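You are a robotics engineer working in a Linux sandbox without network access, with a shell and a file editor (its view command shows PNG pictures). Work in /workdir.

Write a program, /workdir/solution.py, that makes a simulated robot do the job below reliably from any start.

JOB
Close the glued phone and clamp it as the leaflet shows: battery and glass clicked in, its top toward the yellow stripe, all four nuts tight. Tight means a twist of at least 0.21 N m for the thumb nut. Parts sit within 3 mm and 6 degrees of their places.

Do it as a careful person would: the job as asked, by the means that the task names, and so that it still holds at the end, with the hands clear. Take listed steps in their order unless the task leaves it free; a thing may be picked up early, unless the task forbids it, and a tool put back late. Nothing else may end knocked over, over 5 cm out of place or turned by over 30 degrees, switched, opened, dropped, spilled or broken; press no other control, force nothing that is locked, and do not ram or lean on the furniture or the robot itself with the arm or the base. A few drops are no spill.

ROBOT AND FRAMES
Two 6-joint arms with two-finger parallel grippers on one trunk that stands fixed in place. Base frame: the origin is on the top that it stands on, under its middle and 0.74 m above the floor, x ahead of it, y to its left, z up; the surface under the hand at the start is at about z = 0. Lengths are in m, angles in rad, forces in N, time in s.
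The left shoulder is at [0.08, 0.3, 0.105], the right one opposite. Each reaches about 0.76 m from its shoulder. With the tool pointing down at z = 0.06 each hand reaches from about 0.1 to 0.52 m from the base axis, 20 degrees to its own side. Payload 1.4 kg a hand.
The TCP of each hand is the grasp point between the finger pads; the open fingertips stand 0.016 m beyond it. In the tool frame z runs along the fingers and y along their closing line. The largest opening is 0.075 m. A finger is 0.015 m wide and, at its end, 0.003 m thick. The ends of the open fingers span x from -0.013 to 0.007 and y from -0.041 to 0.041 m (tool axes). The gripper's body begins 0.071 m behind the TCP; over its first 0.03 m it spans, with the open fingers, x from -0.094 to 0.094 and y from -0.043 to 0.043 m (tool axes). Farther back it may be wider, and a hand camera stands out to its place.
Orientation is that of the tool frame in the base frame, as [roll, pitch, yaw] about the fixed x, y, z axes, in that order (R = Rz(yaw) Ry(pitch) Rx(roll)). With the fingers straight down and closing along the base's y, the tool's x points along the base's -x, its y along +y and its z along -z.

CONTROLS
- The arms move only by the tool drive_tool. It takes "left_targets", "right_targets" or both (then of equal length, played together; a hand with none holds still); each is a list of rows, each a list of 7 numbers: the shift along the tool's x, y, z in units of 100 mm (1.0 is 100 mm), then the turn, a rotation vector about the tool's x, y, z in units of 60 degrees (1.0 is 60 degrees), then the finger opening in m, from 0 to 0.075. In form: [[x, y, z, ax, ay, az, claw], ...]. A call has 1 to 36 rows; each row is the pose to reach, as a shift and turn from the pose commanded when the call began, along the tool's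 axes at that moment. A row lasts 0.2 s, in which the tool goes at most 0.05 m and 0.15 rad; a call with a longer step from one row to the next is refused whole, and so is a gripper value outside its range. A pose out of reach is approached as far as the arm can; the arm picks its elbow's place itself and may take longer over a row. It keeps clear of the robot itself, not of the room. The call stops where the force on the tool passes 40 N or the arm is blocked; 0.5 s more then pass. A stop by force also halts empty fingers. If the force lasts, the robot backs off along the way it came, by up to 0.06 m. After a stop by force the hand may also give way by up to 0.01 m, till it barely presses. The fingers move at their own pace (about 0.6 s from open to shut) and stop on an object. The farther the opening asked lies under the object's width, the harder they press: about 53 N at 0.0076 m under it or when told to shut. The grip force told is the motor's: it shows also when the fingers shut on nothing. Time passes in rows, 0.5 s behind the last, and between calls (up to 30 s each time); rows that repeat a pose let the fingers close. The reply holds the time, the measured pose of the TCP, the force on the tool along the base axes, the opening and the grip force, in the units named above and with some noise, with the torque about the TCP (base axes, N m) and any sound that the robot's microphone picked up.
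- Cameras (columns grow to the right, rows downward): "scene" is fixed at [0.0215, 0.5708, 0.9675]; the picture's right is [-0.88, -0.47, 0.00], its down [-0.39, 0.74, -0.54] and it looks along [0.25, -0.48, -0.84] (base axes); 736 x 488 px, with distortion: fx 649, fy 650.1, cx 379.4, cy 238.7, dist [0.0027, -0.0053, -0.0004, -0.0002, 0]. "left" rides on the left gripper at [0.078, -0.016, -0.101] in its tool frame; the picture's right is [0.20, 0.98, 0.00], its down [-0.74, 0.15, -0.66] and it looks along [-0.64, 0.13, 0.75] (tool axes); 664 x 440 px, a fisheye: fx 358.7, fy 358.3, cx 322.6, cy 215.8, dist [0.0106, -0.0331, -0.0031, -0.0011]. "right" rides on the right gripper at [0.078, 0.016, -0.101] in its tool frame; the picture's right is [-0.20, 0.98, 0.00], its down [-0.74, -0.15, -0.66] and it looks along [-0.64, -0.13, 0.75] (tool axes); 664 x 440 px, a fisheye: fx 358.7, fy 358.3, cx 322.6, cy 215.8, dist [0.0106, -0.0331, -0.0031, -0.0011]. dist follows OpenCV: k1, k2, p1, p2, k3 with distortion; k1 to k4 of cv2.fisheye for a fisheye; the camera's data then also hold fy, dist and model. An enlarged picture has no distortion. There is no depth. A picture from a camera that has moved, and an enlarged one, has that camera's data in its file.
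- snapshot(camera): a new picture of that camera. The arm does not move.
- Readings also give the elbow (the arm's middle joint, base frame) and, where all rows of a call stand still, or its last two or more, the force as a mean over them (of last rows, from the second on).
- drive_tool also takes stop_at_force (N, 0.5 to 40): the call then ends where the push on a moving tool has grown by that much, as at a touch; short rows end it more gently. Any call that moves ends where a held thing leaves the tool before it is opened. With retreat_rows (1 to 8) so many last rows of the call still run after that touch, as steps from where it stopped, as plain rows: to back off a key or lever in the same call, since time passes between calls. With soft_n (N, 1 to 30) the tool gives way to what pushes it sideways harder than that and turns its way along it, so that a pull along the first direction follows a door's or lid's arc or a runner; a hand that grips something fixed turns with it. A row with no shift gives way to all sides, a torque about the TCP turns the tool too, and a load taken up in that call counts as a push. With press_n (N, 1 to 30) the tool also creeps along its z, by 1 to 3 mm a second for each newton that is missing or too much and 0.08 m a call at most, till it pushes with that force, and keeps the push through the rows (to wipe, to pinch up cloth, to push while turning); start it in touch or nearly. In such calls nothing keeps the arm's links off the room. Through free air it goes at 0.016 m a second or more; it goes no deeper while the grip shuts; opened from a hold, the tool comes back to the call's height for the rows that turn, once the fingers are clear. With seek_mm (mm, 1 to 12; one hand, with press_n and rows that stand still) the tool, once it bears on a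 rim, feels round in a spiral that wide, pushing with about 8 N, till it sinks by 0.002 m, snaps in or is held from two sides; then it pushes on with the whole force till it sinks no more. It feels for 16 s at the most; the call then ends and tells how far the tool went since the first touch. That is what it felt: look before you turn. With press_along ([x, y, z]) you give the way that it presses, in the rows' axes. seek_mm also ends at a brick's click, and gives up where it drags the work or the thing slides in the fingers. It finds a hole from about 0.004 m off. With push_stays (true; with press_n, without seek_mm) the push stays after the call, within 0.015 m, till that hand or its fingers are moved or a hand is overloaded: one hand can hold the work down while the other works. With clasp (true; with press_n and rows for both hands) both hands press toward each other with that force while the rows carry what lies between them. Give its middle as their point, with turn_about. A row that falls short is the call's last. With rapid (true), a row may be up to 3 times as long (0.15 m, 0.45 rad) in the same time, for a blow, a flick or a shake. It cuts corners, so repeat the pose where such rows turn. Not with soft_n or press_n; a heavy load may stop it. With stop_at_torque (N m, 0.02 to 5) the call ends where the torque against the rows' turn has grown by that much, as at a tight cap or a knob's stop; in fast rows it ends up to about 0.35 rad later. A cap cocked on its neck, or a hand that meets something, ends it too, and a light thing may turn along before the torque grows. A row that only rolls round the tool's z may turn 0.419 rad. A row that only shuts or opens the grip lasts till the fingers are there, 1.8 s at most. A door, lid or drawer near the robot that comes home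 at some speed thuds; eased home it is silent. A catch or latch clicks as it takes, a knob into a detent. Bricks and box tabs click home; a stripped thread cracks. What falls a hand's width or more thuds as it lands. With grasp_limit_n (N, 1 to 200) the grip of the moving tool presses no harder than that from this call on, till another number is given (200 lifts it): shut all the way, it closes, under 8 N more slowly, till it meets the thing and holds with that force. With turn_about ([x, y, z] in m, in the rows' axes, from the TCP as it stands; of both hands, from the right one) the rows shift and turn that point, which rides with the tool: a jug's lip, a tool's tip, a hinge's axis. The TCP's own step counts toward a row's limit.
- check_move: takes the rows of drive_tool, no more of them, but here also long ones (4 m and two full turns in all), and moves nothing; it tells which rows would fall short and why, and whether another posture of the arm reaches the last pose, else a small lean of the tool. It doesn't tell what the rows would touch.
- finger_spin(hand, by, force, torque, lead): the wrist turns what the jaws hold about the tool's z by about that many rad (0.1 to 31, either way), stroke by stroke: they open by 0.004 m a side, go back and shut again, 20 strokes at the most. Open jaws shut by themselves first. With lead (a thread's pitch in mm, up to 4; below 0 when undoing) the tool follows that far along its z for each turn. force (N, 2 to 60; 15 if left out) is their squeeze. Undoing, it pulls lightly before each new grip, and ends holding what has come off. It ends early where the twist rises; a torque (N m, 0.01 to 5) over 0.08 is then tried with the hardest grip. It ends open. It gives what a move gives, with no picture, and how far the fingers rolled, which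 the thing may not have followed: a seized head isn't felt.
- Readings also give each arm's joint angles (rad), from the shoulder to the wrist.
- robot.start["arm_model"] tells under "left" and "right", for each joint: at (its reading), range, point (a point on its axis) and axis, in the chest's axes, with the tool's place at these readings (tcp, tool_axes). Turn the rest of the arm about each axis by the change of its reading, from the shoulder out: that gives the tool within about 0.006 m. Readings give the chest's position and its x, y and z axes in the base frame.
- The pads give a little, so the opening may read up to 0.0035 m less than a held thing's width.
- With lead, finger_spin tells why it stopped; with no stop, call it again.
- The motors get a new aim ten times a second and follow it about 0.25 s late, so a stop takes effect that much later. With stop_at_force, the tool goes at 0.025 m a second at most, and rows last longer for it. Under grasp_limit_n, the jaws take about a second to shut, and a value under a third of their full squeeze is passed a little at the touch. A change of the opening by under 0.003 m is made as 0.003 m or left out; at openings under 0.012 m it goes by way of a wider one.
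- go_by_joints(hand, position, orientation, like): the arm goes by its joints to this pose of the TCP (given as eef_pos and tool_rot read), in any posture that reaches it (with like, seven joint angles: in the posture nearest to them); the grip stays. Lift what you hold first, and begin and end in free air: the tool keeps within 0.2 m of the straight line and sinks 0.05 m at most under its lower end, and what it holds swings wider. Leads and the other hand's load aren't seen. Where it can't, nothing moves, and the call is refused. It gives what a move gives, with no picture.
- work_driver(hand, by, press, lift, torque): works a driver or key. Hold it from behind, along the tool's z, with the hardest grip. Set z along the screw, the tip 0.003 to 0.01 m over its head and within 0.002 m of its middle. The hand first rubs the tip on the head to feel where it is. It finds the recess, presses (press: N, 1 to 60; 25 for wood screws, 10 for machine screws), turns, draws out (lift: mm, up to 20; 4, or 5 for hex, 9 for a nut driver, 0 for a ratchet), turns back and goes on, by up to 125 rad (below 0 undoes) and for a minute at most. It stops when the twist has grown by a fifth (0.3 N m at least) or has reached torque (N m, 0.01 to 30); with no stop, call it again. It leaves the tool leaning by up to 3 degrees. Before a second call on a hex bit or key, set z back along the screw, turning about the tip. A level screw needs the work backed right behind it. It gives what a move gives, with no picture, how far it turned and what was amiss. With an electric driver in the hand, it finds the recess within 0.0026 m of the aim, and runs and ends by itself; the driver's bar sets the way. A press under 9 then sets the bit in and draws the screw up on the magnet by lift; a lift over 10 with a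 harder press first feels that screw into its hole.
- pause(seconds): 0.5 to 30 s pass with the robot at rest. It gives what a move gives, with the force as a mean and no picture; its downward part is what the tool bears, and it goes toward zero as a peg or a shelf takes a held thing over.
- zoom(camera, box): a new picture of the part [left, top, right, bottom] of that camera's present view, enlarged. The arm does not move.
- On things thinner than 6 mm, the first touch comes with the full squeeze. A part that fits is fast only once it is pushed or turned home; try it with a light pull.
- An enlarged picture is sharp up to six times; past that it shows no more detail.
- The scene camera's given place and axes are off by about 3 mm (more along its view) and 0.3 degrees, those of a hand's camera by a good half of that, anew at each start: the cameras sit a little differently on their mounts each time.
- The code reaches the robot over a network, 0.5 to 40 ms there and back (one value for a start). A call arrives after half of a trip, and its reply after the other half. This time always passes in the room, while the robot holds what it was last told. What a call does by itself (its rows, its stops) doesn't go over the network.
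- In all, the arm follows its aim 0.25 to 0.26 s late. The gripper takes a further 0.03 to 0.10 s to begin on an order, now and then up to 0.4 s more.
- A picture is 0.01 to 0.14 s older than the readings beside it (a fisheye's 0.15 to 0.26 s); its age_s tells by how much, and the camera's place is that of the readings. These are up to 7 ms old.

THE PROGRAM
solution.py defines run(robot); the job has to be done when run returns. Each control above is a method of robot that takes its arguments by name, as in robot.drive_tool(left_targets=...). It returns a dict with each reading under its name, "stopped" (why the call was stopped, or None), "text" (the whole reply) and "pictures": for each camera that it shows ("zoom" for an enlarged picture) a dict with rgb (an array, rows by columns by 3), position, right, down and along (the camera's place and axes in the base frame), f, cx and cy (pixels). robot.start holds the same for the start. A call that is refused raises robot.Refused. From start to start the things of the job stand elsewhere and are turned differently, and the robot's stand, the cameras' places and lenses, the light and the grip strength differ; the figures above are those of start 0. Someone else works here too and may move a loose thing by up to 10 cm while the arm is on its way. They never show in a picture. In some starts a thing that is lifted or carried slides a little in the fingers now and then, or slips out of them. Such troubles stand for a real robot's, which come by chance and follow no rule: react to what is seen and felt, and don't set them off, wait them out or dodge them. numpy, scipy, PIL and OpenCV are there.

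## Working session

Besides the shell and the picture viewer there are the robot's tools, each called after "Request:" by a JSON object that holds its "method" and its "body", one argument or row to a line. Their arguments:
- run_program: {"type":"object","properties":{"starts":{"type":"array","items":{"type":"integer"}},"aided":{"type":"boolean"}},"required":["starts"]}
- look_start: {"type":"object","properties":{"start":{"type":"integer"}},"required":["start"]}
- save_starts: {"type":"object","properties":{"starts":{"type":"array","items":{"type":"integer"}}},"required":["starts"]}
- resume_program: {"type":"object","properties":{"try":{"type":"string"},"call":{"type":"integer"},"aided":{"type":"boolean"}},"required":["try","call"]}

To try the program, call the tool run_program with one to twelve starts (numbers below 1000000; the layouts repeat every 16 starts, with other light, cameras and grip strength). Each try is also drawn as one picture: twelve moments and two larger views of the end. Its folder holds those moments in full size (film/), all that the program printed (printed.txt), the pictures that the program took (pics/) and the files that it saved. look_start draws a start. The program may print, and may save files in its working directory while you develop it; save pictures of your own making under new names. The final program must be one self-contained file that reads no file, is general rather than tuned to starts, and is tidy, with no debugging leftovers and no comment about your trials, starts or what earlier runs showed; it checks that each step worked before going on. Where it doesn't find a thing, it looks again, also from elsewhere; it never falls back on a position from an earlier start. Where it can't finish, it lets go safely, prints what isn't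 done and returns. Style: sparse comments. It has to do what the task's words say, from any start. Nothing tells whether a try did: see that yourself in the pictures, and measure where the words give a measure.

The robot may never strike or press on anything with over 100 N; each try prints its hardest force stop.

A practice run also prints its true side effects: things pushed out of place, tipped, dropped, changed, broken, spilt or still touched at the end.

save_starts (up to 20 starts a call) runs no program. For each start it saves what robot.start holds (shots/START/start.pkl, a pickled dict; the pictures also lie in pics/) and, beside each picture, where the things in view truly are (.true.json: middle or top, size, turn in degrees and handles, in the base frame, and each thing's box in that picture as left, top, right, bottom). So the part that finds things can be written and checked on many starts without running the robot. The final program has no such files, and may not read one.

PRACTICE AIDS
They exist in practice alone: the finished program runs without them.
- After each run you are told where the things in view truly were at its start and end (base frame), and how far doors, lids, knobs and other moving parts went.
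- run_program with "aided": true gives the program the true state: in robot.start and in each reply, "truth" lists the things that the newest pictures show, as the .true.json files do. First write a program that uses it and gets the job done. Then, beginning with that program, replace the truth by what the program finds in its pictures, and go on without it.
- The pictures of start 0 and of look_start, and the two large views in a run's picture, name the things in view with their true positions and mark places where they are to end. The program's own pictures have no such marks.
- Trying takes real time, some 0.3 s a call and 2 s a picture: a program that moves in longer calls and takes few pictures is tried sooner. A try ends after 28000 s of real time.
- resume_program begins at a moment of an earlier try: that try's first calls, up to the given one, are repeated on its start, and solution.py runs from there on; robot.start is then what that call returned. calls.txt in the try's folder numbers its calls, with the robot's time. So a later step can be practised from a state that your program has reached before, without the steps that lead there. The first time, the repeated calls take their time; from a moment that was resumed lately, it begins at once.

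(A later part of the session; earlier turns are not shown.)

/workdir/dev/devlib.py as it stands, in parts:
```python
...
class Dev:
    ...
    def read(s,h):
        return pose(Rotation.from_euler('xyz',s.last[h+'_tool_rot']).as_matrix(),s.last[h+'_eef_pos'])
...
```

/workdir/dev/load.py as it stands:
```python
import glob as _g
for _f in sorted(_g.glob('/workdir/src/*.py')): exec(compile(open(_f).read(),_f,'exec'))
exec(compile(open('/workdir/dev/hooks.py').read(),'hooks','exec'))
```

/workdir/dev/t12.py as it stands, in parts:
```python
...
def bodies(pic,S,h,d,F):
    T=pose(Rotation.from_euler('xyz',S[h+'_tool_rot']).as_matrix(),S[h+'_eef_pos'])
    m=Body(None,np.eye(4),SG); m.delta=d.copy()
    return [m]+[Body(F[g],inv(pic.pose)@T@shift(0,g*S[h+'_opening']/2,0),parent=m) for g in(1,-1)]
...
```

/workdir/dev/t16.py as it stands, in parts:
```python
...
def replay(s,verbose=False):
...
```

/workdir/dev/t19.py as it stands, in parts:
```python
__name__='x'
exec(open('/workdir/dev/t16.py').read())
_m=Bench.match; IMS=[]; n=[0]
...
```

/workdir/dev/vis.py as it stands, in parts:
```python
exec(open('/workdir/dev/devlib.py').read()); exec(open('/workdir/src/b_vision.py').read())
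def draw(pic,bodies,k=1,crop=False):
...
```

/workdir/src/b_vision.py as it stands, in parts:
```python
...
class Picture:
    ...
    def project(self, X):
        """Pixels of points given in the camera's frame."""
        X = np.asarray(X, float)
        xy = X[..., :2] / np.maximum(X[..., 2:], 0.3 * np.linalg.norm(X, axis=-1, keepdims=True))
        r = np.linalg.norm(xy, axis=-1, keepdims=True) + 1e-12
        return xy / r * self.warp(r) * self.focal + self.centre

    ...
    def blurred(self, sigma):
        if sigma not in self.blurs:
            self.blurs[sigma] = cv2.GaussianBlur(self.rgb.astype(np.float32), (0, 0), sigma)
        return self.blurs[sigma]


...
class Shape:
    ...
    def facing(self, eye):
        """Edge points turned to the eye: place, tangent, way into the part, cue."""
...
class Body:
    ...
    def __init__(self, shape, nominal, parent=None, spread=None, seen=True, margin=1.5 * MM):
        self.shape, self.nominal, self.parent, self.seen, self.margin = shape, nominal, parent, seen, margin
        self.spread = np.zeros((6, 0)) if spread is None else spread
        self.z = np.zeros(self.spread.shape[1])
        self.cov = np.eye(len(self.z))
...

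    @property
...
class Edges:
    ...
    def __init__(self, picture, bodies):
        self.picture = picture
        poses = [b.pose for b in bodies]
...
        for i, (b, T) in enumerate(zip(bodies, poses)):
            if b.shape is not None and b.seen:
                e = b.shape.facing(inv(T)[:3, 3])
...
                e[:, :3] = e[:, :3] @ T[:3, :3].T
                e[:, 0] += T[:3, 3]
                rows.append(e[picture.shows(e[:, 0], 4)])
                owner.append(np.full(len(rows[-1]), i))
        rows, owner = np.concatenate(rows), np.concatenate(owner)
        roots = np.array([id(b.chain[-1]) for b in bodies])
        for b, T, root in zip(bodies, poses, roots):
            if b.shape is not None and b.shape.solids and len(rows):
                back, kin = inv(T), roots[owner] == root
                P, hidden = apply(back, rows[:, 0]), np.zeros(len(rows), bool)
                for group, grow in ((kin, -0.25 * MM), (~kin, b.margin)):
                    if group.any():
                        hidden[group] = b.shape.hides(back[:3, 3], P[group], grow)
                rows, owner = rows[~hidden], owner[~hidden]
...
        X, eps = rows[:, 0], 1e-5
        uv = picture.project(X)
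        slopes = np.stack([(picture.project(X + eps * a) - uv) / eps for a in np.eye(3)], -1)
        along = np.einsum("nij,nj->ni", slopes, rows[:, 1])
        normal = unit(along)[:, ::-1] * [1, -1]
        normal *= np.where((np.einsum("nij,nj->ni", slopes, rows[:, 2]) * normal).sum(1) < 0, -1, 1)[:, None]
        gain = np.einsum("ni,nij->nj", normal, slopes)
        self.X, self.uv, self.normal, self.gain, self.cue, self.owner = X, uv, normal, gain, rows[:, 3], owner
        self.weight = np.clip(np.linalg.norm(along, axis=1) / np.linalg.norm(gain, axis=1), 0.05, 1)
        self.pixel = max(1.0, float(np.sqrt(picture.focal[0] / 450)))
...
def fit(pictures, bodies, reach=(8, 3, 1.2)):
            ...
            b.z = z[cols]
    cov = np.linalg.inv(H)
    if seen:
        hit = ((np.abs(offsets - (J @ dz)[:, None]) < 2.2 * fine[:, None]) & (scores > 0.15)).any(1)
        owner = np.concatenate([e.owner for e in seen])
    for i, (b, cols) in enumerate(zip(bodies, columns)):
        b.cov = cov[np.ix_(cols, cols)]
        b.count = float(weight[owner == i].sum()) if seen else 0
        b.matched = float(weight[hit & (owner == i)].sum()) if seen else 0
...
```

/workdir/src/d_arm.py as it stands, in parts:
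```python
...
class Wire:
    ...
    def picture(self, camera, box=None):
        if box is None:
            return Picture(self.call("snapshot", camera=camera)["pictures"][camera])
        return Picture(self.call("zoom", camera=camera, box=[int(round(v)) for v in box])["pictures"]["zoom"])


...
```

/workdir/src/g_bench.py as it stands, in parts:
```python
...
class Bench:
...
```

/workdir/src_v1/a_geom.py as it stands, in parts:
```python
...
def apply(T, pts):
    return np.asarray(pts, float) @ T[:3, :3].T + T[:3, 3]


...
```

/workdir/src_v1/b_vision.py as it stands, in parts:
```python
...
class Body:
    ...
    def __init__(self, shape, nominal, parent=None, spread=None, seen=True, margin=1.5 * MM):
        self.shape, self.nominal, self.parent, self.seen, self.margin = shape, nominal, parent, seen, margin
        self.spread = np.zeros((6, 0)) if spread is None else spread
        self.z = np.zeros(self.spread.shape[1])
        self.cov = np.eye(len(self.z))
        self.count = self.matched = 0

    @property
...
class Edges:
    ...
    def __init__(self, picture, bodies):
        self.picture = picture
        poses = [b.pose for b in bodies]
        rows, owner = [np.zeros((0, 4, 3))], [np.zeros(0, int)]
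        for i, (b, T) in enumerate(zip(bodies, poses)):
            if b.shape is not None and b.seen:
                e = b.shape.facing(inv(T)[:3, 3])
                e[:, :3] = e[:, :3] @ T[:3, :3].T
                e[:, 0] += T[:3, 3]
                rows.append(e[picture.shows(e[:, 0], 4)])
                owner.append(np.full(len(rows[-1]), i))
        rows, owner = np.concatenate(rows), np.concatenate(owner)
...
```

View /tmp/a.png

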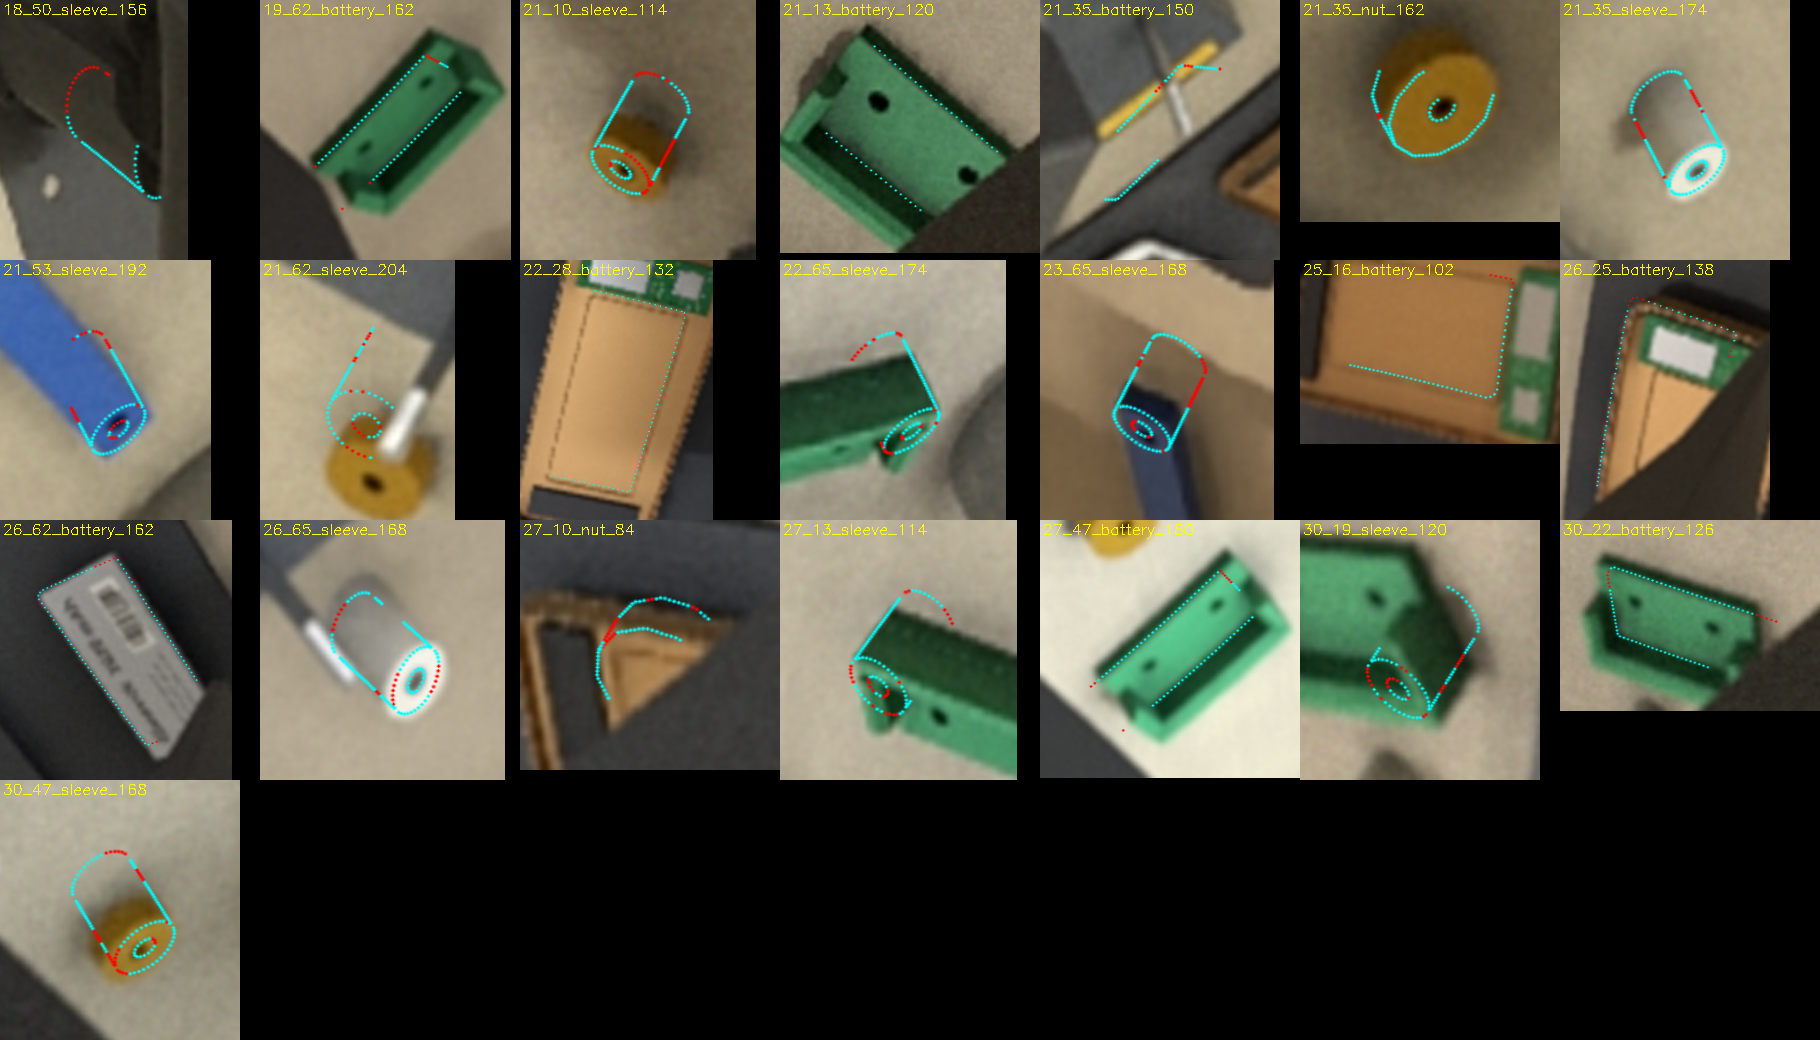

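```bash
cd /workdir; python3 - <<'E'
p='src/b_vision.py'; s=open(p).read()
s=s.replace("        self.count = self.matched = 0\n","        self.count = self.matched = self.shown = 0\n")
s=s.replace("""                e = b.shape.facing(inv(T)[:3, 3])
""","""                e = b.shape.facing(inv(T)[:3, 3])
                facing[i] = max(len(e), 1)
""")
s=s.replace("rows, owner = [np.zeros((0, 4, 3))], [np.zeros(0, int)]","rows, owner, facing = [np.zeros((0, 4, 3))], [np.zeros(0, int)], np.ones(len(bodies))")
s=s.replace("        X, eps = rows[:, 0], 1e-5\n","        self.shown = np.bincount(owner, minlength=len(bodies)) / facing\n        X, eps = rows[:, 0], 1e-5\n")
s=s.replace("""        b.matched = float(weight[hit & (owner == i)].sum()) if seen else 0""","""        b.matched = float(weight[hit & (owner == i)].sum()) if seen else 0
        b.shown = max((e.shown[i] for e in seen), default=0)""")
open(p,'w').write(s)
E
cat > dev/t20.py <<'E'
__name__='x'
exec(open('/workdir/dev/t16.py').read())
rows=[]
def tint(picture,kind,T):
    _,x,z,l,w,_,_=kind.mark
    l,w=(14,14) if kind is SLEEVE else (0.7*l,0.7*w)
    P=MM*np.array([(x+a*l,b*w,z) for a in np.linspace(-.5,.5,5) for b in np.linspace(-.5,.5,5)])
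    uv=picture.project(apply(T,P)).astype('f4')
    return np.median(cv2.remap(picture.blurred(0.7),uv[None],None,cv2.INTER_LINEAR)[0],0)
_t2=Bench.trust
def trust(self,eye,part,bodies,gain):
    b=bodies[part]; c=np.log(tint(self.wire.picture(eye.name),part.kind,b.pose)+8)
    rows.append((cur,part.kind.name,part,c[1],c[0]-c[1],c[2]-c[1],b.support,b.shown,b.matched)); _t2(self,eye,part,bodies,gain)
Bench.trust=trust
out=[]
for cur in map(int,sys.argv[2:]):
    job=replay(cur)
pickle.dump([(r[0],r[1],int(r[2].index[0]),*r[3:]) for r in rows],open(sys.argv[1],'wb'))
E
rm -rf /tmp/false; mkdir /tmp/false; (python3 dev/t20.py /tmp/r1.pkl 17 18 19 20 21 22 >/dev/null & python3 dev/t20.py /tmp/r2.pkl 23 25 26 27 30 31 >/dev/null; wait)
python3 - <<'E'
import pickle,glob,numpy as np
np.set_printoptions(precision=2,suppress=True,linewidth=200)
R=pickle.load(open('/tmp/r1.pkl','rb'))+pickle.load(open('/tmp/r2.pkl','rb'))
F={(int(f.split('/')[-1].split('_')[0]),int(f[:-4].split('_')[-1])) for f in glob.glob('/tmp/false/*')}
for k in sorted({r[1] for r in R}):
    a=np.array([r[3:] for r in R if r[1]==k and (r[0],r[2]) not in F]); print(k,len(a))
    for q in (2,15,50,85,98): print('   ',q,np.percentile(a,q,axis=0))
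    for r in R:
        if r[1]==k and (r[0],r[2]) in F: print('   F',r[0],np.array(r[3:]))
E
```

```text
bar 104
    2 [  4.07  -0.46   0.34   0.87   0.57 127.77]
    15 [  4.28  -0.39   0.4    0.94   0.74 179.92]
    50 [  4.52  -0.34   0.48   0.99   1.   269.46]
    85 [  4.71  -0.26   0.52   1.     1.   310.01]
    98 [  4.97  -0.13   0.55   1.     1.   321.13]
base 35
    2 [  3.27  -0.01  -1.4    0.75   0.42 157.86]
    15 [  4.76   0.16  -1.29   0.85   0.52 195.31]
    50 [  5.09   0.22  -1.09   0.9    0.68 256.18]
    85 [  5.22   0.27  -0.85   0.94   0.9  328.83]
    98 [  5.41   0.37  -0.03   0.95   0.98 392.68]
battery 39
    2 [ 4.73 -0.06 -0.09  0.94  0.51 40.88]
    15 [ 4.87 -0.04 -0.05  1.    0.66 58.95]
    50 [ 5.18  0.   -0.01  1.    1.   88.52]
    85 [  5.29   0.02   0.04   1.     1.   102.95]
    98 [  5.35   0.07   0.05   1.     1.   107.21]
   F 19 [ 4.72 -0.64 -0.39  0.91  0.59 57.39]
   F 21 [ 4.64 -0.45 -0.31  1.    0.46 43.53]
   F 21 [ 5.12  0.07 -0.18  0.87  0.45 36.14]
   F 22 [ 5.07  0.24 -0.38  1.    1.   69.47]
   F 25 [ 4.82  0.32 -0.5   0.89  0.48 37.6 ]
   F 26 [ 5.04  0.26 -0.42  0.88  0.54 46.57]
   F 26 [ 4.9   0.02 -0.04  0.92  0.78 74.13]
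   F 27 [ 5.2  -0.69 -0.31  0.91  0.63 61.31]
   F 30 [ 4.86 -0.57 -0.36  0.87  0.67 57.84]
cradle 118
    2 [  4.17  -0.74  -0.47   0.71   0.53 143.76]
    15 [  4.43  -0.67  -0.42   0.8    0.73 180.77]
    50 [  4.8   -0.58  -0.37   0.9    0.96 258.76]
    85 [  4.96  -0.48  -0.33   0.96   1.   327.04]
    98 [  5.18  -0.4   -0.26   0.99   1.   368.13]
glass 50
    2 [  2.08   0.    -1.6    0.9    0.46 137.5 ]
    15 [  4.81   0.2   -1.54   1.     0.58 184.16]
    50 [  5.09   0.25  -1.36   1.     0.88 273.52]
    85 [  5.22   0.29  -1.19   1.     1.   316.65]
    98 [  5.32   0.3    0.     1.     1.   331.66]
nut 243
    2 [ 4.26  0.03 -1.24  0.75  0.45 57.87]
    15 [ 4.56  0.2  -1.13  0.87  0.85 99.24]
    50 [  4.79   0.26  -0.97   0.96   0.89 121.49]
    85 [  5.2    0.3   -0.82   0.99   0.97 133.18]
    98 [  5.51   0.36  -0.55   1.     1.   138.76]
   F 21 [ 4.66  0.32 -1.25  0.98  0.51 76.81]
   F 27 [ 4.74  0.29 -0.42  0.76  0.38 43.82]
pad 52
    2 [  3.65  -0.05  -0.11   0.67   0.55 136.16]
    15 [  3.75  -0.03  -0.07   0.73   0.68 164.16]
    50 [  4.03   0.01  -0.02   0.78   0.88 213.71]
    85 [  4.34   0.04   0.01   0.91   1.   263.59]
    98 [  4.62   0.07   0.05   1.     1.   292.83]
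phone 13
    2 [  4.59   0.2   -0.54   0.66   0.55 250.21]
    15 [  4.77   0.21  -0.51   0.66   0.62 289.85]
    50 [  4.86   0.27  -0.47   0.69   0.78 349.77]
    85 [  5.     0.3   -0.4    0.71   0.97 451.76]
    98 [  5.17   0.32  -0.36   0.73   1.   486.45]
sleeve 237
    2 [ 4.85 -0.04 -0.18  0.75  0.5  48.38]
    15 [ 5.17 -0.   -0.11  0.86  0.87 69.61]
    50 [ 5.35  0.03 -0.08  0.93  1.   86.74]
    85 [ 5.47  0.06 -0.04  0.97  1.   96.56]
    98 [  5.56   0.09  -0.     1.     1.   101.45]
   F 18 [ 3.89  0.08 -0.18  0.76  0.48 38.33]
   F 21 [ 4.66  0.31 -0.9   0.72  1.   73.74]
   F 21 [ 5.4   0.01 -0.09  0.86  1.   88.95]
   F 21 [ 4.64 -0.4   0.42  0.76  0.84 65.7 ]
   F 21 [ 4.97  0.12 -0.2   0.75  0.53 40.58]
   F 22 [ 4.85 -0.62 -0.36  0.79  0.78 62.89]
   F 23 [ 4.21 -0.11  0.25  0.75  1.   77.85]
   F 26 [ 5.48  0.01 -0.04  0.78  0.93 74.04]
   F 27 [ 4.82 -0.58 -0.36  0.76  0.78 60.13]
   F 30 [ 4.74 -0.57 -0.37  0.74  0.78 59.33]
   F 30 [ 4.87  0.21 -0.84  0.76  1.   77.01]
```

```bash
cd /workdir; cat dev/exp.py; ls runs | tr '\n' ' '; for r in 015_start0 016_start0; do ls runs/$r | head -20 | tr '\n' ' '; done; grep -v " obs \| settle" runs/015_start0/log.txt | cut -c1-200 | head -40;  grep -v " obs \| settle" runs/016_start0/log.txt | cut -c1-200 | head -40
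```

```text
def press_exp(job,arm,slot,top,steps):
    job.use(arm)
    T=job.base.pose@slot.pose@shift(0,0,top)
    terr=job.terrain(without=[slot.part])
    best=None
    for t in TILTS:
        for yaw in range(0,360,90):
            G=Grip((0,0,0,yaw,0,0),t); c=strain(arm,(T@G.pose)[None],20*MM,0.01,terr)[0]+G.cost
            if best is None or c<best[0]: best=(c,G)
    G=best[1]; log('press tilt',G.tilt/DEG,best[0])
    goal=lambda z: raised(job.base.pose@slot.pose@shift(0,0,top)@G.pose,z)
    job.travel(arm,goal(15*MM),0.013)
    job.look_at_clamp(arm)
    arm.glide(goal(4*MM),4*MM); job.look_at_clamp(arm); arm.settle(goal(4*MM),[1.5,1.5,2,2,2,2])
    c0=arm.command; rec=[]
    for d in steps:
        st=arm.send([inverse(arm.name,raised(c0,-d*MM))]*4)
        rec.append((inverse(arm.name,arm.command),inverse(arm.name,arm.reading),arm.force,arm.torque))
        log('d',d,'tip',arm.miss(goal(0),(0,0,TIP))[:3]/MM,'F',arm.force,[x[3] for x in tr(slot.kind)],job.wire.sounds)
        if st or job.wire.sounds or arm.force[2]>30: break
    pickle.dump((arm.name,rec),open(f'press_{slot.kind.name}.pkl','wb'))
    arm.glide(goal(25*MM),5*MM,jaws=0.05)
    seen=job.look_at_clamp(arm,apply(job.base.pose@slot.pose,slot.kind.shape.points),doubt=2.0,extra=[slot.part],tries=8)
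    if seen: log('after',unstep(inv(slot.pose)@seen[slot.part].local)/UNITS,tr(slot.kind)); slot.seat=seen[slot.part].local
    job.wire.sounds=''
002_start14 003_start14 004_start0 004_start1 005_start10 005_start12 005_start13 005_start14 005_start28 005_start29 005_start6 005_start8 006_start2 006_start3 006_start4 007_start12 007_start14 007_start5 007_start8 008_start0 008_start13 008_start3 009_start6 009_start8 010_start12 010_start3 010_start8 011_start8 012_start0 012_start12 012_start6 012_start8 013_start0 014_start0 015_start0 016_start0 017_start17 017_start18 017_start19 017_start20 017_start21 017_start22 017_start23 017_start25 017_start26 017_start27 017_start30 017_start31 tmp calls.txt dbg film film.png log.txt obs.pkl pics printed.txt solution.py state_634.pkl calls.txt dbg film film.png log.txt obs.pkl pics printed.txt solution.py state_648.pkl [586] range -70.0 170.0 3.6662391787853545
[587] limit lag [ 0.54  0.39  1.12 -1.16  0.8  -0.37] F [ 0.64 -2.39  5.25] T [ 0.08 -0.17 -0.04] open 25.5 13.4 t 636.2 3
[588] first lag [ 0.49 -0.34  0.7  -0.75 -0.26  1.01] F [ 0.75 -2.34  1.89] T [0.04 0.05 0.05] open 25.5 13.4 t 639.3 14
[590] back lag [-0.21 -0.5   0.13 -0.02  0.06 -0.04] F [ 2.68 -1.22  0.5 ] T [ 0.    0.   -0.01] open 35.7 0.1 t 647.8 22
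[592] [([0.321, 0.072, 0.067], 179.0, 0, [0.06, 0.075]), ([0.376, 0.03, 0.03], -90.0, 0, [0.0, 0.061])]
[592] nut [ -0.13  -0.21   5.53   0.09  -0.13 -75.63] 5.495371557836707 miss [-1.29 -1.06  1.06 -0.17  0.22 -0.49]
[593] shut lag [-0.16 -0.43  0.04 -0.11  0.01 -0.05] F [ 1.66 -0.63  0.41] T [-0.02  0.05 -0.08] open 26.9 14.2 t 649.7 28
[594] fwd lag [ 0.49 -0.66  0.64 -0.79  0.05  0.73] F [ 1.28 -1.79  1.28] T [0.06 0.05 0.04] open 25.5 14.3 t 657.1 57
[596] back lag [-0.23 -0.38  0.1  -0.08  0.04 -0.04] F [ 1.91 -0.72  0.01] T [-0.02 -0.01  0.  ] open 36.4 0.1 t 665.6 67
[598] [([0.321, 0.072, 0.066], -47.0, 0, [0.059, 0.074]), ([0.376, 0.03, 0.03], -90.0, 0, [0.0, 0.061])]
[598] nut [ -0.14  -0.18   4.82   0.1   -0.07 -62.73] 4.82870489117004 miss [-0.5  -1.13  0.67 -0.19  0.16 -0.34]
[599] shut lag [-0.24 -0.29 -0.01 -0.01  0.07 -0.04] F [ 1.23 -0.4   0.38] T [ 0.04 -0.01  0.  ] open 26.9 13.6 t 667.5 75
[600] fwd lag [ 0.49 -0.29  0.21 -0.34  0.11  0.84] F [ 0.95 -2.16  1.86] T [0.16 0.1  0.06] open 25.5 13.9 t 674.8 106
[602] back lag [-0.3  -0.42  0.24 -0.15  0.07 -0.47] F [ 1.18 -0.85 -0.04] T [ 0.03 -0.04  0.01] open 36.4 0.1 t 683.3 117
[604] [([0.321, 0.072, 0.066], 87.0, 0, [0.058, 0.073]), ([0.376, 0.03, 0.03], -90.0, 0, [0.0, 0.061])]
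[604] nut [ -0.14  -0.16   4.26   0.06  -0.1  -76.79] 4.162038224503373 miss [-0.52 -0.83  0.18 -0.2   0.27  0.06]
[605] shut lag [-0.25 -0.32  0.12 -0.12  0.06 -0.25] F [ 1.61 -0.78  0.35] T [ 0.01 -0.01 -0.02] open 26.9 13.5 t 685.4 124
[606] fwd lag [ 0.39 -0.68  0.79 -0.69  0.44  1.05] F [ 0.91 -1.57  1.4 ] T [ 0.   -0.08  0.01] open 26.9 12.3 t 692.7 154
[608] back lag [-0.31 -0.6   0.46 -0.35  0.03 -0.39] F [ 0.83 -0.11 -0.3 ] T [ 0.01  0.01 -0.06] open 36.0 0.1 t 701.2 163
[610] [([0.321, 0.072, 0.065], -150.0, 0, [0.058, 0.073]), ([0.376, 0.03, 0.03], -90.0, 0, [0.0, 0.061])]
[610] nut [ -0.11  -0.19   3.56   0.09  -0.1  -74.56] 3.4953715578367066 miss [-0.84 -0.85  0.46 -0.23  0.12 -0.07]
[611] shut lag [-0.32 -0.35  0.14 -0.11 -0.03 -0.41] F [ 2.04 -0.87  0.34] T [ 0.03  0.07 -0.01] open 27.3 14.3 t 703.0 170
[612] fwd lag [ 0.25 -0.59  0.45 -0.35  0.24  0.65] F [ 0.98 -1.91  1.11] T [0.01 0.02 0.04] open 27.3 13.4 t 710.4 197
[614] back lag [-0.08 -0.33  0.23 -0.12  0.13  0.14] F [ 2.4  -1.12  0.64] T [0.01 0.   0.  ] open 36.0 0.1 t 718.8 205
[616] [([0.321, 0.072, 0.064], -30.0, 0, [0.057, 0.072]), ([0.376, 0.03, 0.03], -90.0, 0, [0.0, 0.061])]
[616] nut [ -0.12  -0.18   2.91   0.09  -0.09 -74.44] 2.82870489117004 miss [-0.4  -0.22 -0.13 -0.19  0.32 -0.33]
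[617] shut lag [-0.13 -0.37  0.27 -0.23  0.08  0.15] F [ 1.17 -0.52  0.24] T [ 0.05  0.04 -0.01] open 25.5 13.5 t 720.9 213
[618] fwd lag [ 0.27 -0.45  0.56 -0.54  0.42  0.58] F [-0.23 -0.88  1.66] T [-0.05 -0.07  0.03] open 25.5 13.6 t 728.2 243
[620] back lag [-0.19 -0.51  0.41 -0.24  0.08 -0.2 ] F [ 2.31 -0.62  0.24] T [ 0.    0.   -0.04] open 35.7 0.1 t 736.7 252
[622] [([0.321, 0.072, 0.064], 88.0, 0, [0.056, 0.071]), ([0.376, 0.03, 0.03], -90.0, 0, [0.0, 0.061])]
[622] nut [ -0.12  -0.17   2.38   0.04  -0.09 -75.81] 2.1620382245033736 miss [-0.87 -0.46  0.33 -0.18  0.22 -0.17]
[623] shut lag [-0.19 -0.43  0.31 -0.27  0.05 -0.2 ] F [ 1.63 -0.61  0.34] T [0.04 0.02 0.  ] open 26.9 13.7 t 739.0 260
[624] fwd lag [ 0.41 -0.61  0.63 -0.83  0.01  0.81] F [ 0.2  -1.46  0.88] T [-0.09 -0.08  0.03] open 25.5 14.7 t 746.3 285
[626] back lag [-0.16 -0.22 -0.03  0.01  0.11 -0.26] F [ 2.41 -0.6   0.69] T [0.02 0.04 0.  ] open 36.4 0.1 t 754.8 296
[628] [([0.321, 0.072, 0.063], -138.0, 0, [0.056, 0.071]), ([0.376, 0.03, 0.03], -90.0, 0, [0.0, 0.061])]
[628] nut [ -0.15  -0.11   1.61   0.1   -0.1  -64.05] 1.495371557836707 miss [-0.11 -1.22  0.54 -0.2   0.31 -0.06]
[629] shut lag [-0.12 -0.3   0.1  -0.13  0.19 -0.22] F [ 0.18  0.5  -0.1 ] T [-0.08  0.01 -0.05] open 27.3 12.7 t 756.7 304
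[630] fwd lag [ 0.28 -0.39  0.42 -0.5   0.09  0.52] F [ 0.71 -1.84  2.01] T [-0.03 -0.04  0.  ] open 26.2 8.7 t 764.0 333
[632] back lag [-0.06 -0.65  0.43 -0.23  0.14 -0.02] F [ 1.57 -0.52 -0.05] T [ 0.   -0.01 -0.01] open 36.4 0.0 t 772.5 343
[634] [([0.321, 0.072, 0.063], -8.0, 0, [0.055, 0.07]), ([0.376, 0.03, 0.03], -90.0, 0, [0.0, 0.061])]
[635] shut lag [-0.09 -0.64  0.38 -0.24 -0.   -0.17] F [ 2.14 -0.99  0.65] T [ 0.07  0.18 -0.03] open 26.9 53.1 t 773.8 2 yaw 170.1 snap
[636] fwd lag [ 0.38 -0.7   0.33 -0.16  0.74  0.48] F [ 1.1  -2.12  0.42] T [ 0.12 -0.05 -0.01] open 26.9 52.9 t 777.7 14 yaw -70.0 snap
[637] [([0.321, 0.072, 0.062], 112.0, 0, [0.054, 0.069]), ([0.376, 0.03, 0.03], -90.0, 0, [0.0, 0.061])]
[639] back lag [-0.28 -0.4   0.09  0.06 -0.03 -0.15] F [ 2.56 -0.95  0.44] T [ 0.01  0.   -0.01] open 35.7 0.0 t 782.5 20 yaw 170.2 snap
[641] [([0.321, 0.072, 0.062], 112.0, 0, [0.054, 0.069]), ([0.376, 0.03, 0.03], -90.0, 0, [0.0, 0.061])]
[641] nut [ -0.01  -0.17   0.45   0.04  -0.05 -77.08] 0.3133333333333332 miss [-0.88 -0.93  0.84 -0.1   0.23 -0.26]
[642] shut lag [-0.23 -0.45  0.17 -0.21  0.1   0.03] F [1.22 0.11 0.07] T [ 0.03  0.13 -0.01] open 26.2 53.0 t 784.5 26 yaw 170.4 snap
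[643] fwd lag [ 0.41 -0.67  0.68 -0.56  0.07  2.19] F [ 0.79 -3.15  1.85] T [ 0.2  -0.04  0.25] open 24.8 53.1 t 788.4 38 yaw -68.4 snap
[644] [([0.321, 0.072, 0.061], -134.0, 0, [0.054, 0.069]), ([0.376, 0.03, 0.03], -90.0, 0, [0.0, 0.061])]
[646] back lag [-0.16 -0.72  0.58 -0.31  0.16 -0.22] F [ 1.36 -0.5   0.08] T [ 0.04  0.   -0.01] open 36.0 0.1 t 793.4 43 yaw 170.0 snap
[648] [([0.321, 0.072, 0.061], -134.0, 0, [0.054, 0.069]), ([0.376, 0.03, 0.03], -90.0, 0, [0.0, 0.061])]
[648] nut [ -0.07  -0.24  -0.31   0.1   -0.06 -59.72] -0.3466666666666668 miss [-1.24 -0.3   1.04 -0.31  0.2  -0.04]
[648] STATE -0.0003466666666666668
[649] shut lag [-0.22 -0.69  0.49 -0.42 -0.04 -0.33] F [ 2.56 -0.61  0.54] T [-0.02  0.26 -0.03] open 26.2 53.4 t 795.1 49 yaw 170.0 snap
[650] step 165 lag [ 0.21  0.25 -0.55  0.52  0.82  0.89] F [-2.    1.49 -0.09] T [-0.03  0.1   0.01] open 25.9 53.3 t 796.3 52 yaw 165.4 snap
[651] step 160 lag [ 0.07  0.32 -0.63  0.47  0.79  1.1 ] F [-1.33  0.85 -0.05] T [-0.03  0.08  0.05] open 24.8 52.9 t 797.4 55 yaw 160.7 snap
[652] step 155 lag [-0.06  0.48 -0.81  0.4   0.83  2.52] F [-1.87  1.    0.1 ] T [0.12 0.03 0.23] open 24.8 52.7 t 798.6 58 yaw 157.1 snap
[653] [([0.321, 0.072, 0.061], -135.0, 0, [0.054, 0.069]), ([0.376, 0.03, 0.03], -90.0, 0, [0.0, 0.061])]
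[654] step 150 lag [-0.19  0.52 -0.84  0.41  0.89  2.72] F [-2.32  1.58 -0.4 ] T [ 0.05 -0.03  0.41] open 24.8 52.9 t 799.8 62 yaw 152.2 snap
[655] step 145 lag [-0.36  0.37 -0.64  0.21  0.93  3.14] F [-2.61  2.03  0.43] T [0.13 0.03 0.45] open 24.8 53.2 t 800.9 65 yaw 147.6 snap
[656] step 140 lag [-0.59  0.27 -0.5   0.05  0.94  3.57] F [-1.91  2.13  0.34] T [0.19 0.1  0.48] open 24.8 53.6 t 802.0 67 yaw 143.0 snap
[657] [([0.321, 0.072, 0.061], -147.0, 0, [0.054, 0.069]), ([0.376, 0.03, 0.03], -90.0, 0, [0.0, 0.061])]
[658] step 135 lag [-0.68  0.4  -0.6  -0.35  0.87  3.88] F [-2.21  1.11 -0.44] T [0.2  0.07 0.58] open 25.2 53.2 t 803.2 72 yaw 138.4 snap
[659] step 130 lag [-0.8   0.36 -0.56 -0.41  0.76  4.34] F [-2.89  1.35  0.18] T [0.19 0.05 0.7 ] open 25.2 53.4 t 804.4 75 yaw 134.0 snap
[660] step 125 lag [-0.92  0.25 -0.46 -0.7   0.8   3.84] F [-2.99  2.73 -0.13] T [0.18 0.03 0.58] open 25.5 52.7 t 805.5 77 yaw 128.6 snap
[661] [([0.321, 0.072, 0.061], -155.0, 0, [0.054, 0.069]), ([0.376, 0.03, 0.03], -90.0, 0, [0.0, 0.061])]
[662] step 120 lag [-1.06  0.23 -0.39  0.16  0.85  3.71] F [-1.59  1.79 -0.45] T [0.11 0.04 0.51] open 25.9 53.1 t 806.7 81 yaw 123.6 snap
[663] step 115 lag [-1.15  0.42 -0.68  0.75  0.91  3.12] F [-0.74  1.78  0.19] T [0.09 0.08 0.44] open 26.2 53.2 t 807.8 84 yaw 118.1 snap
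[664] NEWKEYS {'stopped in row 3 (left hand)': 'the held thing left the tool; the commanded pose is now the measured one'}
[664] STOP stopped in row 3 (left hand): the held thing left the tool; the commanded pose is now the measured one
[664] TEXT stopped in row 3 (left hand): the held thing left the tool; the commanded pose is now the measured one
[664] step 110 lag [0. 0. 0. 0. 0. 0.] F [ 3.63  3.49 -0.01] T [ 0.   -0.04  0.  ] open 0.0 40.7 t 809.3 86 yaw 110.9 snap
[665] [([0.321, 0.072, 0.061], -151.0, 0, [0.054, 0.069]), ([0.376, 0.03, 0.03], -90.0, 0, [0.0, 0.061])]
[666] [([0.321, 0.072, 0.061], -151.0, 0, [0.054, 0.069]), ([0.376, 0.03, 0.03], -90.0, 0, [0.0, 0.061])]
```

```bash
cd /workdir; cat runs/016_start0/solution.py; tail -n +1 runs/015_start0/solution.py | head -40; grep -c . runs/012_start0/log.txt; grep -v " obs \| settle" runs/012_start0/log.txt | cut -c1-130 | head -70
```

```text
exec(open('/workdir/dev/load.py').read())
def nuts():
    return [(t['centre'],t['yaw'],t['tilt'],t['foot_top_z']) for t in DEV.truth if t['name']=='thumb nut' and t['foot_top_z'][0]>0.03]+tr(BASE)
def send(self, aims, jaws=None, **options):
        jaws = np.broadcast_to(self.jaws if jaws is None else jaws, len(aims))
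        batch=list(zip(aims,jaws))
        targets = [[*map(float, unstep(inv(self.command) @ forward(self.name, q)) / (UNITS * ([100] * 3 + [60] * 3))),
                        float(np.clip(width, 0, WIDE_OPEN))] for q, width in batch]
        stopped = self.wire.call("drive_tool", **{self.name + "_targets": targets}, **options)["stopped"]
        self.jaws = batch[-1][1]
        self.command = self.reading if stopped else forward(self.name, batch[-1][0])
        self.note([] if stopped else [q for q, _ in batch])
        return stopped
def run(robot):
    install(); job=load_state(robot,'015_start0',634); t0=time.time()
    try:
        arm=job.arms[0]; slot=[s for s in job.slots if s.kind is NUT][0]; part=slot.part
        grip=Grip(NUT.grips[0],0)
        def at(yaw,lift): return job.above(slot,lift)@turn('z',yaw)@grip.pose
        lo,hi=-70*DEG,170*DEG; span=hi-lo; lift=0.98*MM
        def state(tag):
            lag=(inverse(arm.name,arm.command)-inverse(arm.name,arm.reading))/DEG
            log(tag,'lag',lag,'F',arm.force,'T',arm.torque,'open',round(arm.opening*1000,1),arm.wire.readings['left_finger_force'],'t',arm.wire.readings['t'],round(time.time()-t0),'yaw',round(yaw_of(inv(job.above(slot,0))@arm.pose@inv(grip.pose))/DEG,1),job.wire.sounds)
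        def stroke(a,b,l0,l1,pace=0.135,**k):
            n=int(abs(b-a)/pace)+1
            if pace>0.15:
                n+=2; v=np.minimum(np.minimum(np.arange(1,n+1),np.arange(n,0,-1))/3,1); ss=np.cumsum(v)/v.sum()
            else: ss=np.arange(1,n+1)/n
            way=[arm.joints(at(a+(b-a)*s,l0+(l1-l0)*s)) for s in ss]; aims=arm.aims(way)
            return send(arm,aims+aims[-1:]*2,rapid=pace>0.15,**k)
        arm.set_jaws(0,rest=1,grasp_limit_n=200); state('shut')
        l1=lift-span/2/np.pi*MM; stroke(hi,lo,lift,l1,0.33); lift=l1; state('fwd'); job.wire.picture('left'); log(nuts())
        arm.set_jaws(0.036,rest=1); stroke(lo,hi,lift,lift,0.36); state('back')
        slot.seat=raised(slot.pose,lift)@turn('z',lo)
        focus=apply(job.base.pose@slot.seat,NUT.shape.points)
        seen=job.look(arm,job.base,focus,extra={part:np.array([.4,.4,.7,.3,.3,10])}); log(nuts())
        log('nut',unstep(inv(slot.pose)@seen[part].local)/UNITS,lift/MM,'miss',arm.miss(at(hi,lift),(0,0,TIP))/UNITS)
        arm.set_jaws(0,rest=1); state('shut')
        stroke(hi,lo,lift,lift-0.66*MM,0.33); lift-=0.66*MM; state('fwd'); job.wire.picture('left'); log(nuts())
        arm.set_jaws(0.036,rest=1); stroke(lo,hi,lift,lift,0.36); state('back')
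        slot.seat=raised(slot.pose,lift)@turn('z',lo)
        seen=job.look(arm,job.base,focus,extra={part:np.array([.4,.4,.7,.3,.3,10])}); log(nuts())
        log('nut',unstep(inv(slot.pose)@seen[part].local)/UNITS,lift/MM,'miss',arm.miss(at(hi,lift),(0,0,TIP))/UNITS)
        save_state(job,str(lift))
        arm.set_jaws(0,rest=1); state('shut')
        a=hi
        for k in range(26):
            st=stroke(a,a-5*DEG,lift,lift); a-=5*DEG; state(f'step {a/DEG:.0f}')
            if k%3==2: job.wire.picture('left'); log(nuts())
            if st: break
        job.wire.picture('left'); log(nuts())
    except Exception: log(traceback.format_exc())
exec(open('/workdir/dev/load.py').read())
def nuts():
    return [(t['centre'],t['yaw'],t['tilt'],t['foot_top_z']) for t in DEV.truth if t['name']=='thumb nut' and t['foot_top_z'][0]>0.03]+tr(BASE)
def run(robot):
    install(); job=load_state(robot,'014_start0',586); t0=time.time()
    try:
        arm=job.arms[0]; slot=[s for s in job.slots if s.kind is NUT][0]; part=arm.held
        grip=Grip(NUT.grips[0],0)
        def at(yaw,lift): return job.above(slot,lift)@turn('z',yaw)@grip.pose
        yaws=np.arange(-360,360,5)*DEG
        q=arm.joints(np.array([at(y,0.003) for y in yaws])); ok=leeway(q)>3*DEG
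        now=wrap(yaw_of(inv(job.above(slot,0))@arm.pose@inv(grip.pose))); i=np.argmin(abs(yaws-now)); lo=hi=i
        while ok[lo-1]: lo-=1
        while ok[hi+1]: hi+=1
        lo,hi=yaws[lo],yaws[hi]; log('range',lo/DEG,hi/DEG,now/DEG)
        span=(hi-lo)//(30*DEG)*30*DEG; hi=lo+span
        def state(tag):
            lag=(inverse(arm.name,arm.command)-inverse(arm.name,arm.reading))/DEG
            log(tag,'lag',lag,'F',arm.force,'T',arm.torque,'open',round(arm.opening*1000,1),arm.wire.readings['left_finger_force'],'t',arm.wire.readings['t'],round(time.time()-t0))
        def stroke(a,b,l0,l1,**k):
            n=int(abs(b-a)/0.135)+1
            way=[arm.joints(at(a+(b-a)*s,l0+(l1-l0)*s)) for s in np.arange(1,n+1)/n]; aims=arm.aims(way)
            return arm.send(aims+aims[-1:]*2,**k)
        lift=5.7*MM
        arm.set_jaws(0,grasp_limit_n=12); state('limit')
        stroke(now,lo,lift-1.5*MM,lift-1.5*MM+(lo-now)/2/np.pi*MM); lift+=(lo-now)/2/np.pi*MM; state('first')
        for k in range(14):
            arm.held=None; part.slot=slot; slot.part=part; slot.seat=raised(slot.pose,lift)@turn('z',lo)
            arm.set_jaws(0.036,rest=1); stroke(lo,hi,lift,lift); state('back')
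            focus=apply(job.base.pose@slot.seat,NUT.shape.points)
            seen=job.look(arm,job.base,focus,extra={part:np.array([.4,.4,.7,.3,.3,6])}); log(nuts())
            if seen:
                off=unstep(inv(slot.pose)@seen[part].local)/UNITS; log('nut',off,lift/MM,'miss',arm.miss(at(hi,lift),(0,0,TIP))/UNITS)
            if lift<1*MM: save_state(job,f'near {lift} {lo} {hi}'); break
            arm.set_jaws(0,rest=1); state('shut')
            l1=lift-span/2/np.pi*MM
            st=stroke(hi,lo,lift,l1); lift=l1; state('fwd')
            if st: break
        for k in range(3):
            arm.set_jaws(0,rest=1); state('shut')
288
[3] fingers 0.7759625122977313 [ 1.65 -0.91 -3.72  0.    0.06  0.08]
[4] fingers 0.7979541233612262 [ 1.   -0.94 -0.5   0.03  0.04 -0.01]
[5] ['base', 'cradle', 'cradle', 'sleeve', 'sleeve', 'sleeve', 'sleeve', 'bar', 'bar', 'phone', 'pad', 'nut', 'nut', 'nut', 'nut',
[7] NEWKEYS {'left_mean force': [-1.98, 2.09, -1.11], 'right_mean force': [1.29, -0.15, 0.82]}
[30] STATE cradle
[30] cradle right 0.0 tilt 0
[56]   lowered [-0.   0.3  0.7  0.2  0.2 -0. ] [-0.1  -0.24  0.  ]
[61]   seated [ 0.2  0.5  0.   0.1 -0.   0.1] 0.93
[61] [([0.376, 0.03, 0.03], -90.0, 0, [0.0, 0.061])] [([0.496, 0.082, 0.011], 13.0, 0, [0.0, 0.023]), ([0.376, -0.021, 0.027], -90
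[61] STATE cradle
[61] cradle left 1.2 tilt 20
[87]   lowered [-0.  -0.1 -0.  -0.  -0.1  0.3] [0.83 0.51 2.85]
[92]   seated [-0.1  0.2  0.1 -0.1  0.1  0.4] 0.86
[92] [([0.376, 0.03, 0.03], -90.0, 0, [0.0, 0.061])] [([0.376, 0.081, 0.027], 90.0, 0, [0.016, 0.039]), ([0.376, -0.021, 0.027], -
[92] STATE phone
[92] phone left 0.1 tilt 5
[131]   lowered [-0.5  0.5  0.7 -0.1 -0.2  0.1] [-0.52 -0.04  1.66]
[136]   seated [-0.5  0.6  0.5  0.  -0.2  0. ] 0.79
[136] [([0.376, 0.03, 0.03], -90.0, 0, [0.0, 0.061])] [([0.376, 0.031, 0.028], -90.0, 0, [0.024, 0.031])]
[136] STATE battery
[136] battery right 0.1 tilt 5
[205]   lowered [ 1.3 -0.3  0.7 -0.5 -0.1  0. ] [-1.87 -0.82 -1.02]
[210]   seated [-0.6  0.6  0.2  0.  -0.1  0.6] 0.97
[210] [([0.376, 0.03, 0.03], -90.0, 0, [0.0, 0.061])] [([0.377, 0.027, 0.029], -89.0, 0, [0.027, 0.031])]
[210] STATE press
[210] press right 0
[222]   push 5 [-0.04  0.46  5.5 ] [ 1.31  0.18  3.02 -0.13 -0.08 -0.1 ] 
[223]   push 12 [ 1.04  1.39 12.17] [ 2.03  0.36  4.15 -0.02 -0.36 -0.1 ] 
[224]   push 15 [-0.89 -0.65 13.7 ] [ 2.79  0.9   4.99  0.14 -0.59 -0.09] 
[225] NEWKEYS {'heard': 'snap'}
[225] TEXT heard: snap
[225]   push 22 [-1.03 -0.1  18.62] [ 3.39  1.16  6.95  0.26 -0.81 -0.09] snap
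[230]   seated [-0.4  0.1 -1.3 -0.  -0.1  0.5] 0.89
[230] [([0.377, 0.027, 0.028], -90.0, 0, [0.026, 0.03])]
[230] STATE glass
[230] glass left 0.1 tilt 5
[253]   lowered [-0.4 -0.3  1.3 -0.   0.   0.1] [ 2.51 -3.15  3.4 ]
[258]   seated [-0.4 -0.3  0.   0.1  0.1  0.1] 0.97
[258] [([0.376, 0.03, 0.03], -90.0, 0, [0.0, 0.061])] []
[258] STATE press
[258] press left 0
[265]   push 5 [-0.18  0.07  5.12] [ 0.2  -0.29  1.15 -0.11 -0.07  0.03] 
[266]   push 12 [-0.87  0.64 10.41] [ 1.05 -1.44  2.04 -0.36 -0.17  0.03] 
[267]   push 17 [-0.44  0.6  16.49] [ 0.65 -1.56  2.63 -0.41 -0.06  0.03] 
[268]   push 21 [-1.75  1.31 18.72] [ 0.41 -1.36  3.14 -0.38 -0.05  0.02] 
[269] TEXT heard: snap
[269]   push 25 [-1.7   0.76 22.98] [ 0.65 -2.15  4.75 -0.59 -0.08  0.02] snap
[274]   seated [-0.9 -0.3 -1.3  0.1  0.1  0.1] 1.0
[274] []
[274] STATE pad
[274] pad right 0.2 tilt 5
[328]   lowered [ 0.1 -0.6  0.  -0.3  0.1 -0.2] [ 0.49 -0.29  1.39]
[333]   seated [ 0.1 -0.5  0.1 -0.2 -0.  -0.2] 0.98
[333] [([0.376, 0.03, 0.03], -90.0, 0, [0.0, 0.061])] [([0.377, 0.03, 0.047], -90.0, 0, [0.034, 0.06])]
[333] STATE sleeve
[333] sleeve left 0.0 tilt 0
[362]   lowered [-0.  -0.5  5.8 -0.   0.1 -0.1] [ 0.07 -0.15  0.79]
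[367]   seated [-0.2 -0.6 -0.   0.  -0.1 -0. ] 0.93
[367] [([0.376, 0.03, 0.03], -90.0, 0, [0.0, 0.061])] [([0.321, 0.071, 0.03], 30.0, 0, [0.016, 0.044]), ([0.472, 0.464, 0.014], 61
[367] STATE sleeve
[367] sleeve right 0.0 tilt 0
[392]   lowered [-0.3  0.1  6.5 -0.   0.  -0.1] [ 0.2  -0.43  0.77]
[397]   seated [-0.4  0.3  0.  -0.  -0.1  0. ] 0.94
[397] [([0.376, 0.03, 0.03], -90.0, 0, [0.0, 0.061])] [([0.321, 0.071, 0.03], 30.0, 0, [0.016, 0.044]), ([0.472, 0.464, 0.014], 61
[397] STATE sleeve
[397] sleeve right 0.3 tilt -5
[422]   lowered [-0.1  0.4  7.   0.2 -0.4 -0.2] [ 0.39 -0.16  0.78]
[427]   seated [-0.3  0.3 -0.  -0.  -0.   0. ] 0.89
[427] [([0.376, 0.03, 0.03], -90.0, 0, [0.0, 0.061])] [([0.321, 0.071, 0.03], 30.0, 0, [0.016, 0.044]), ([0.472, 0.464, 0.014], 61
[427] STATE sleeve
```

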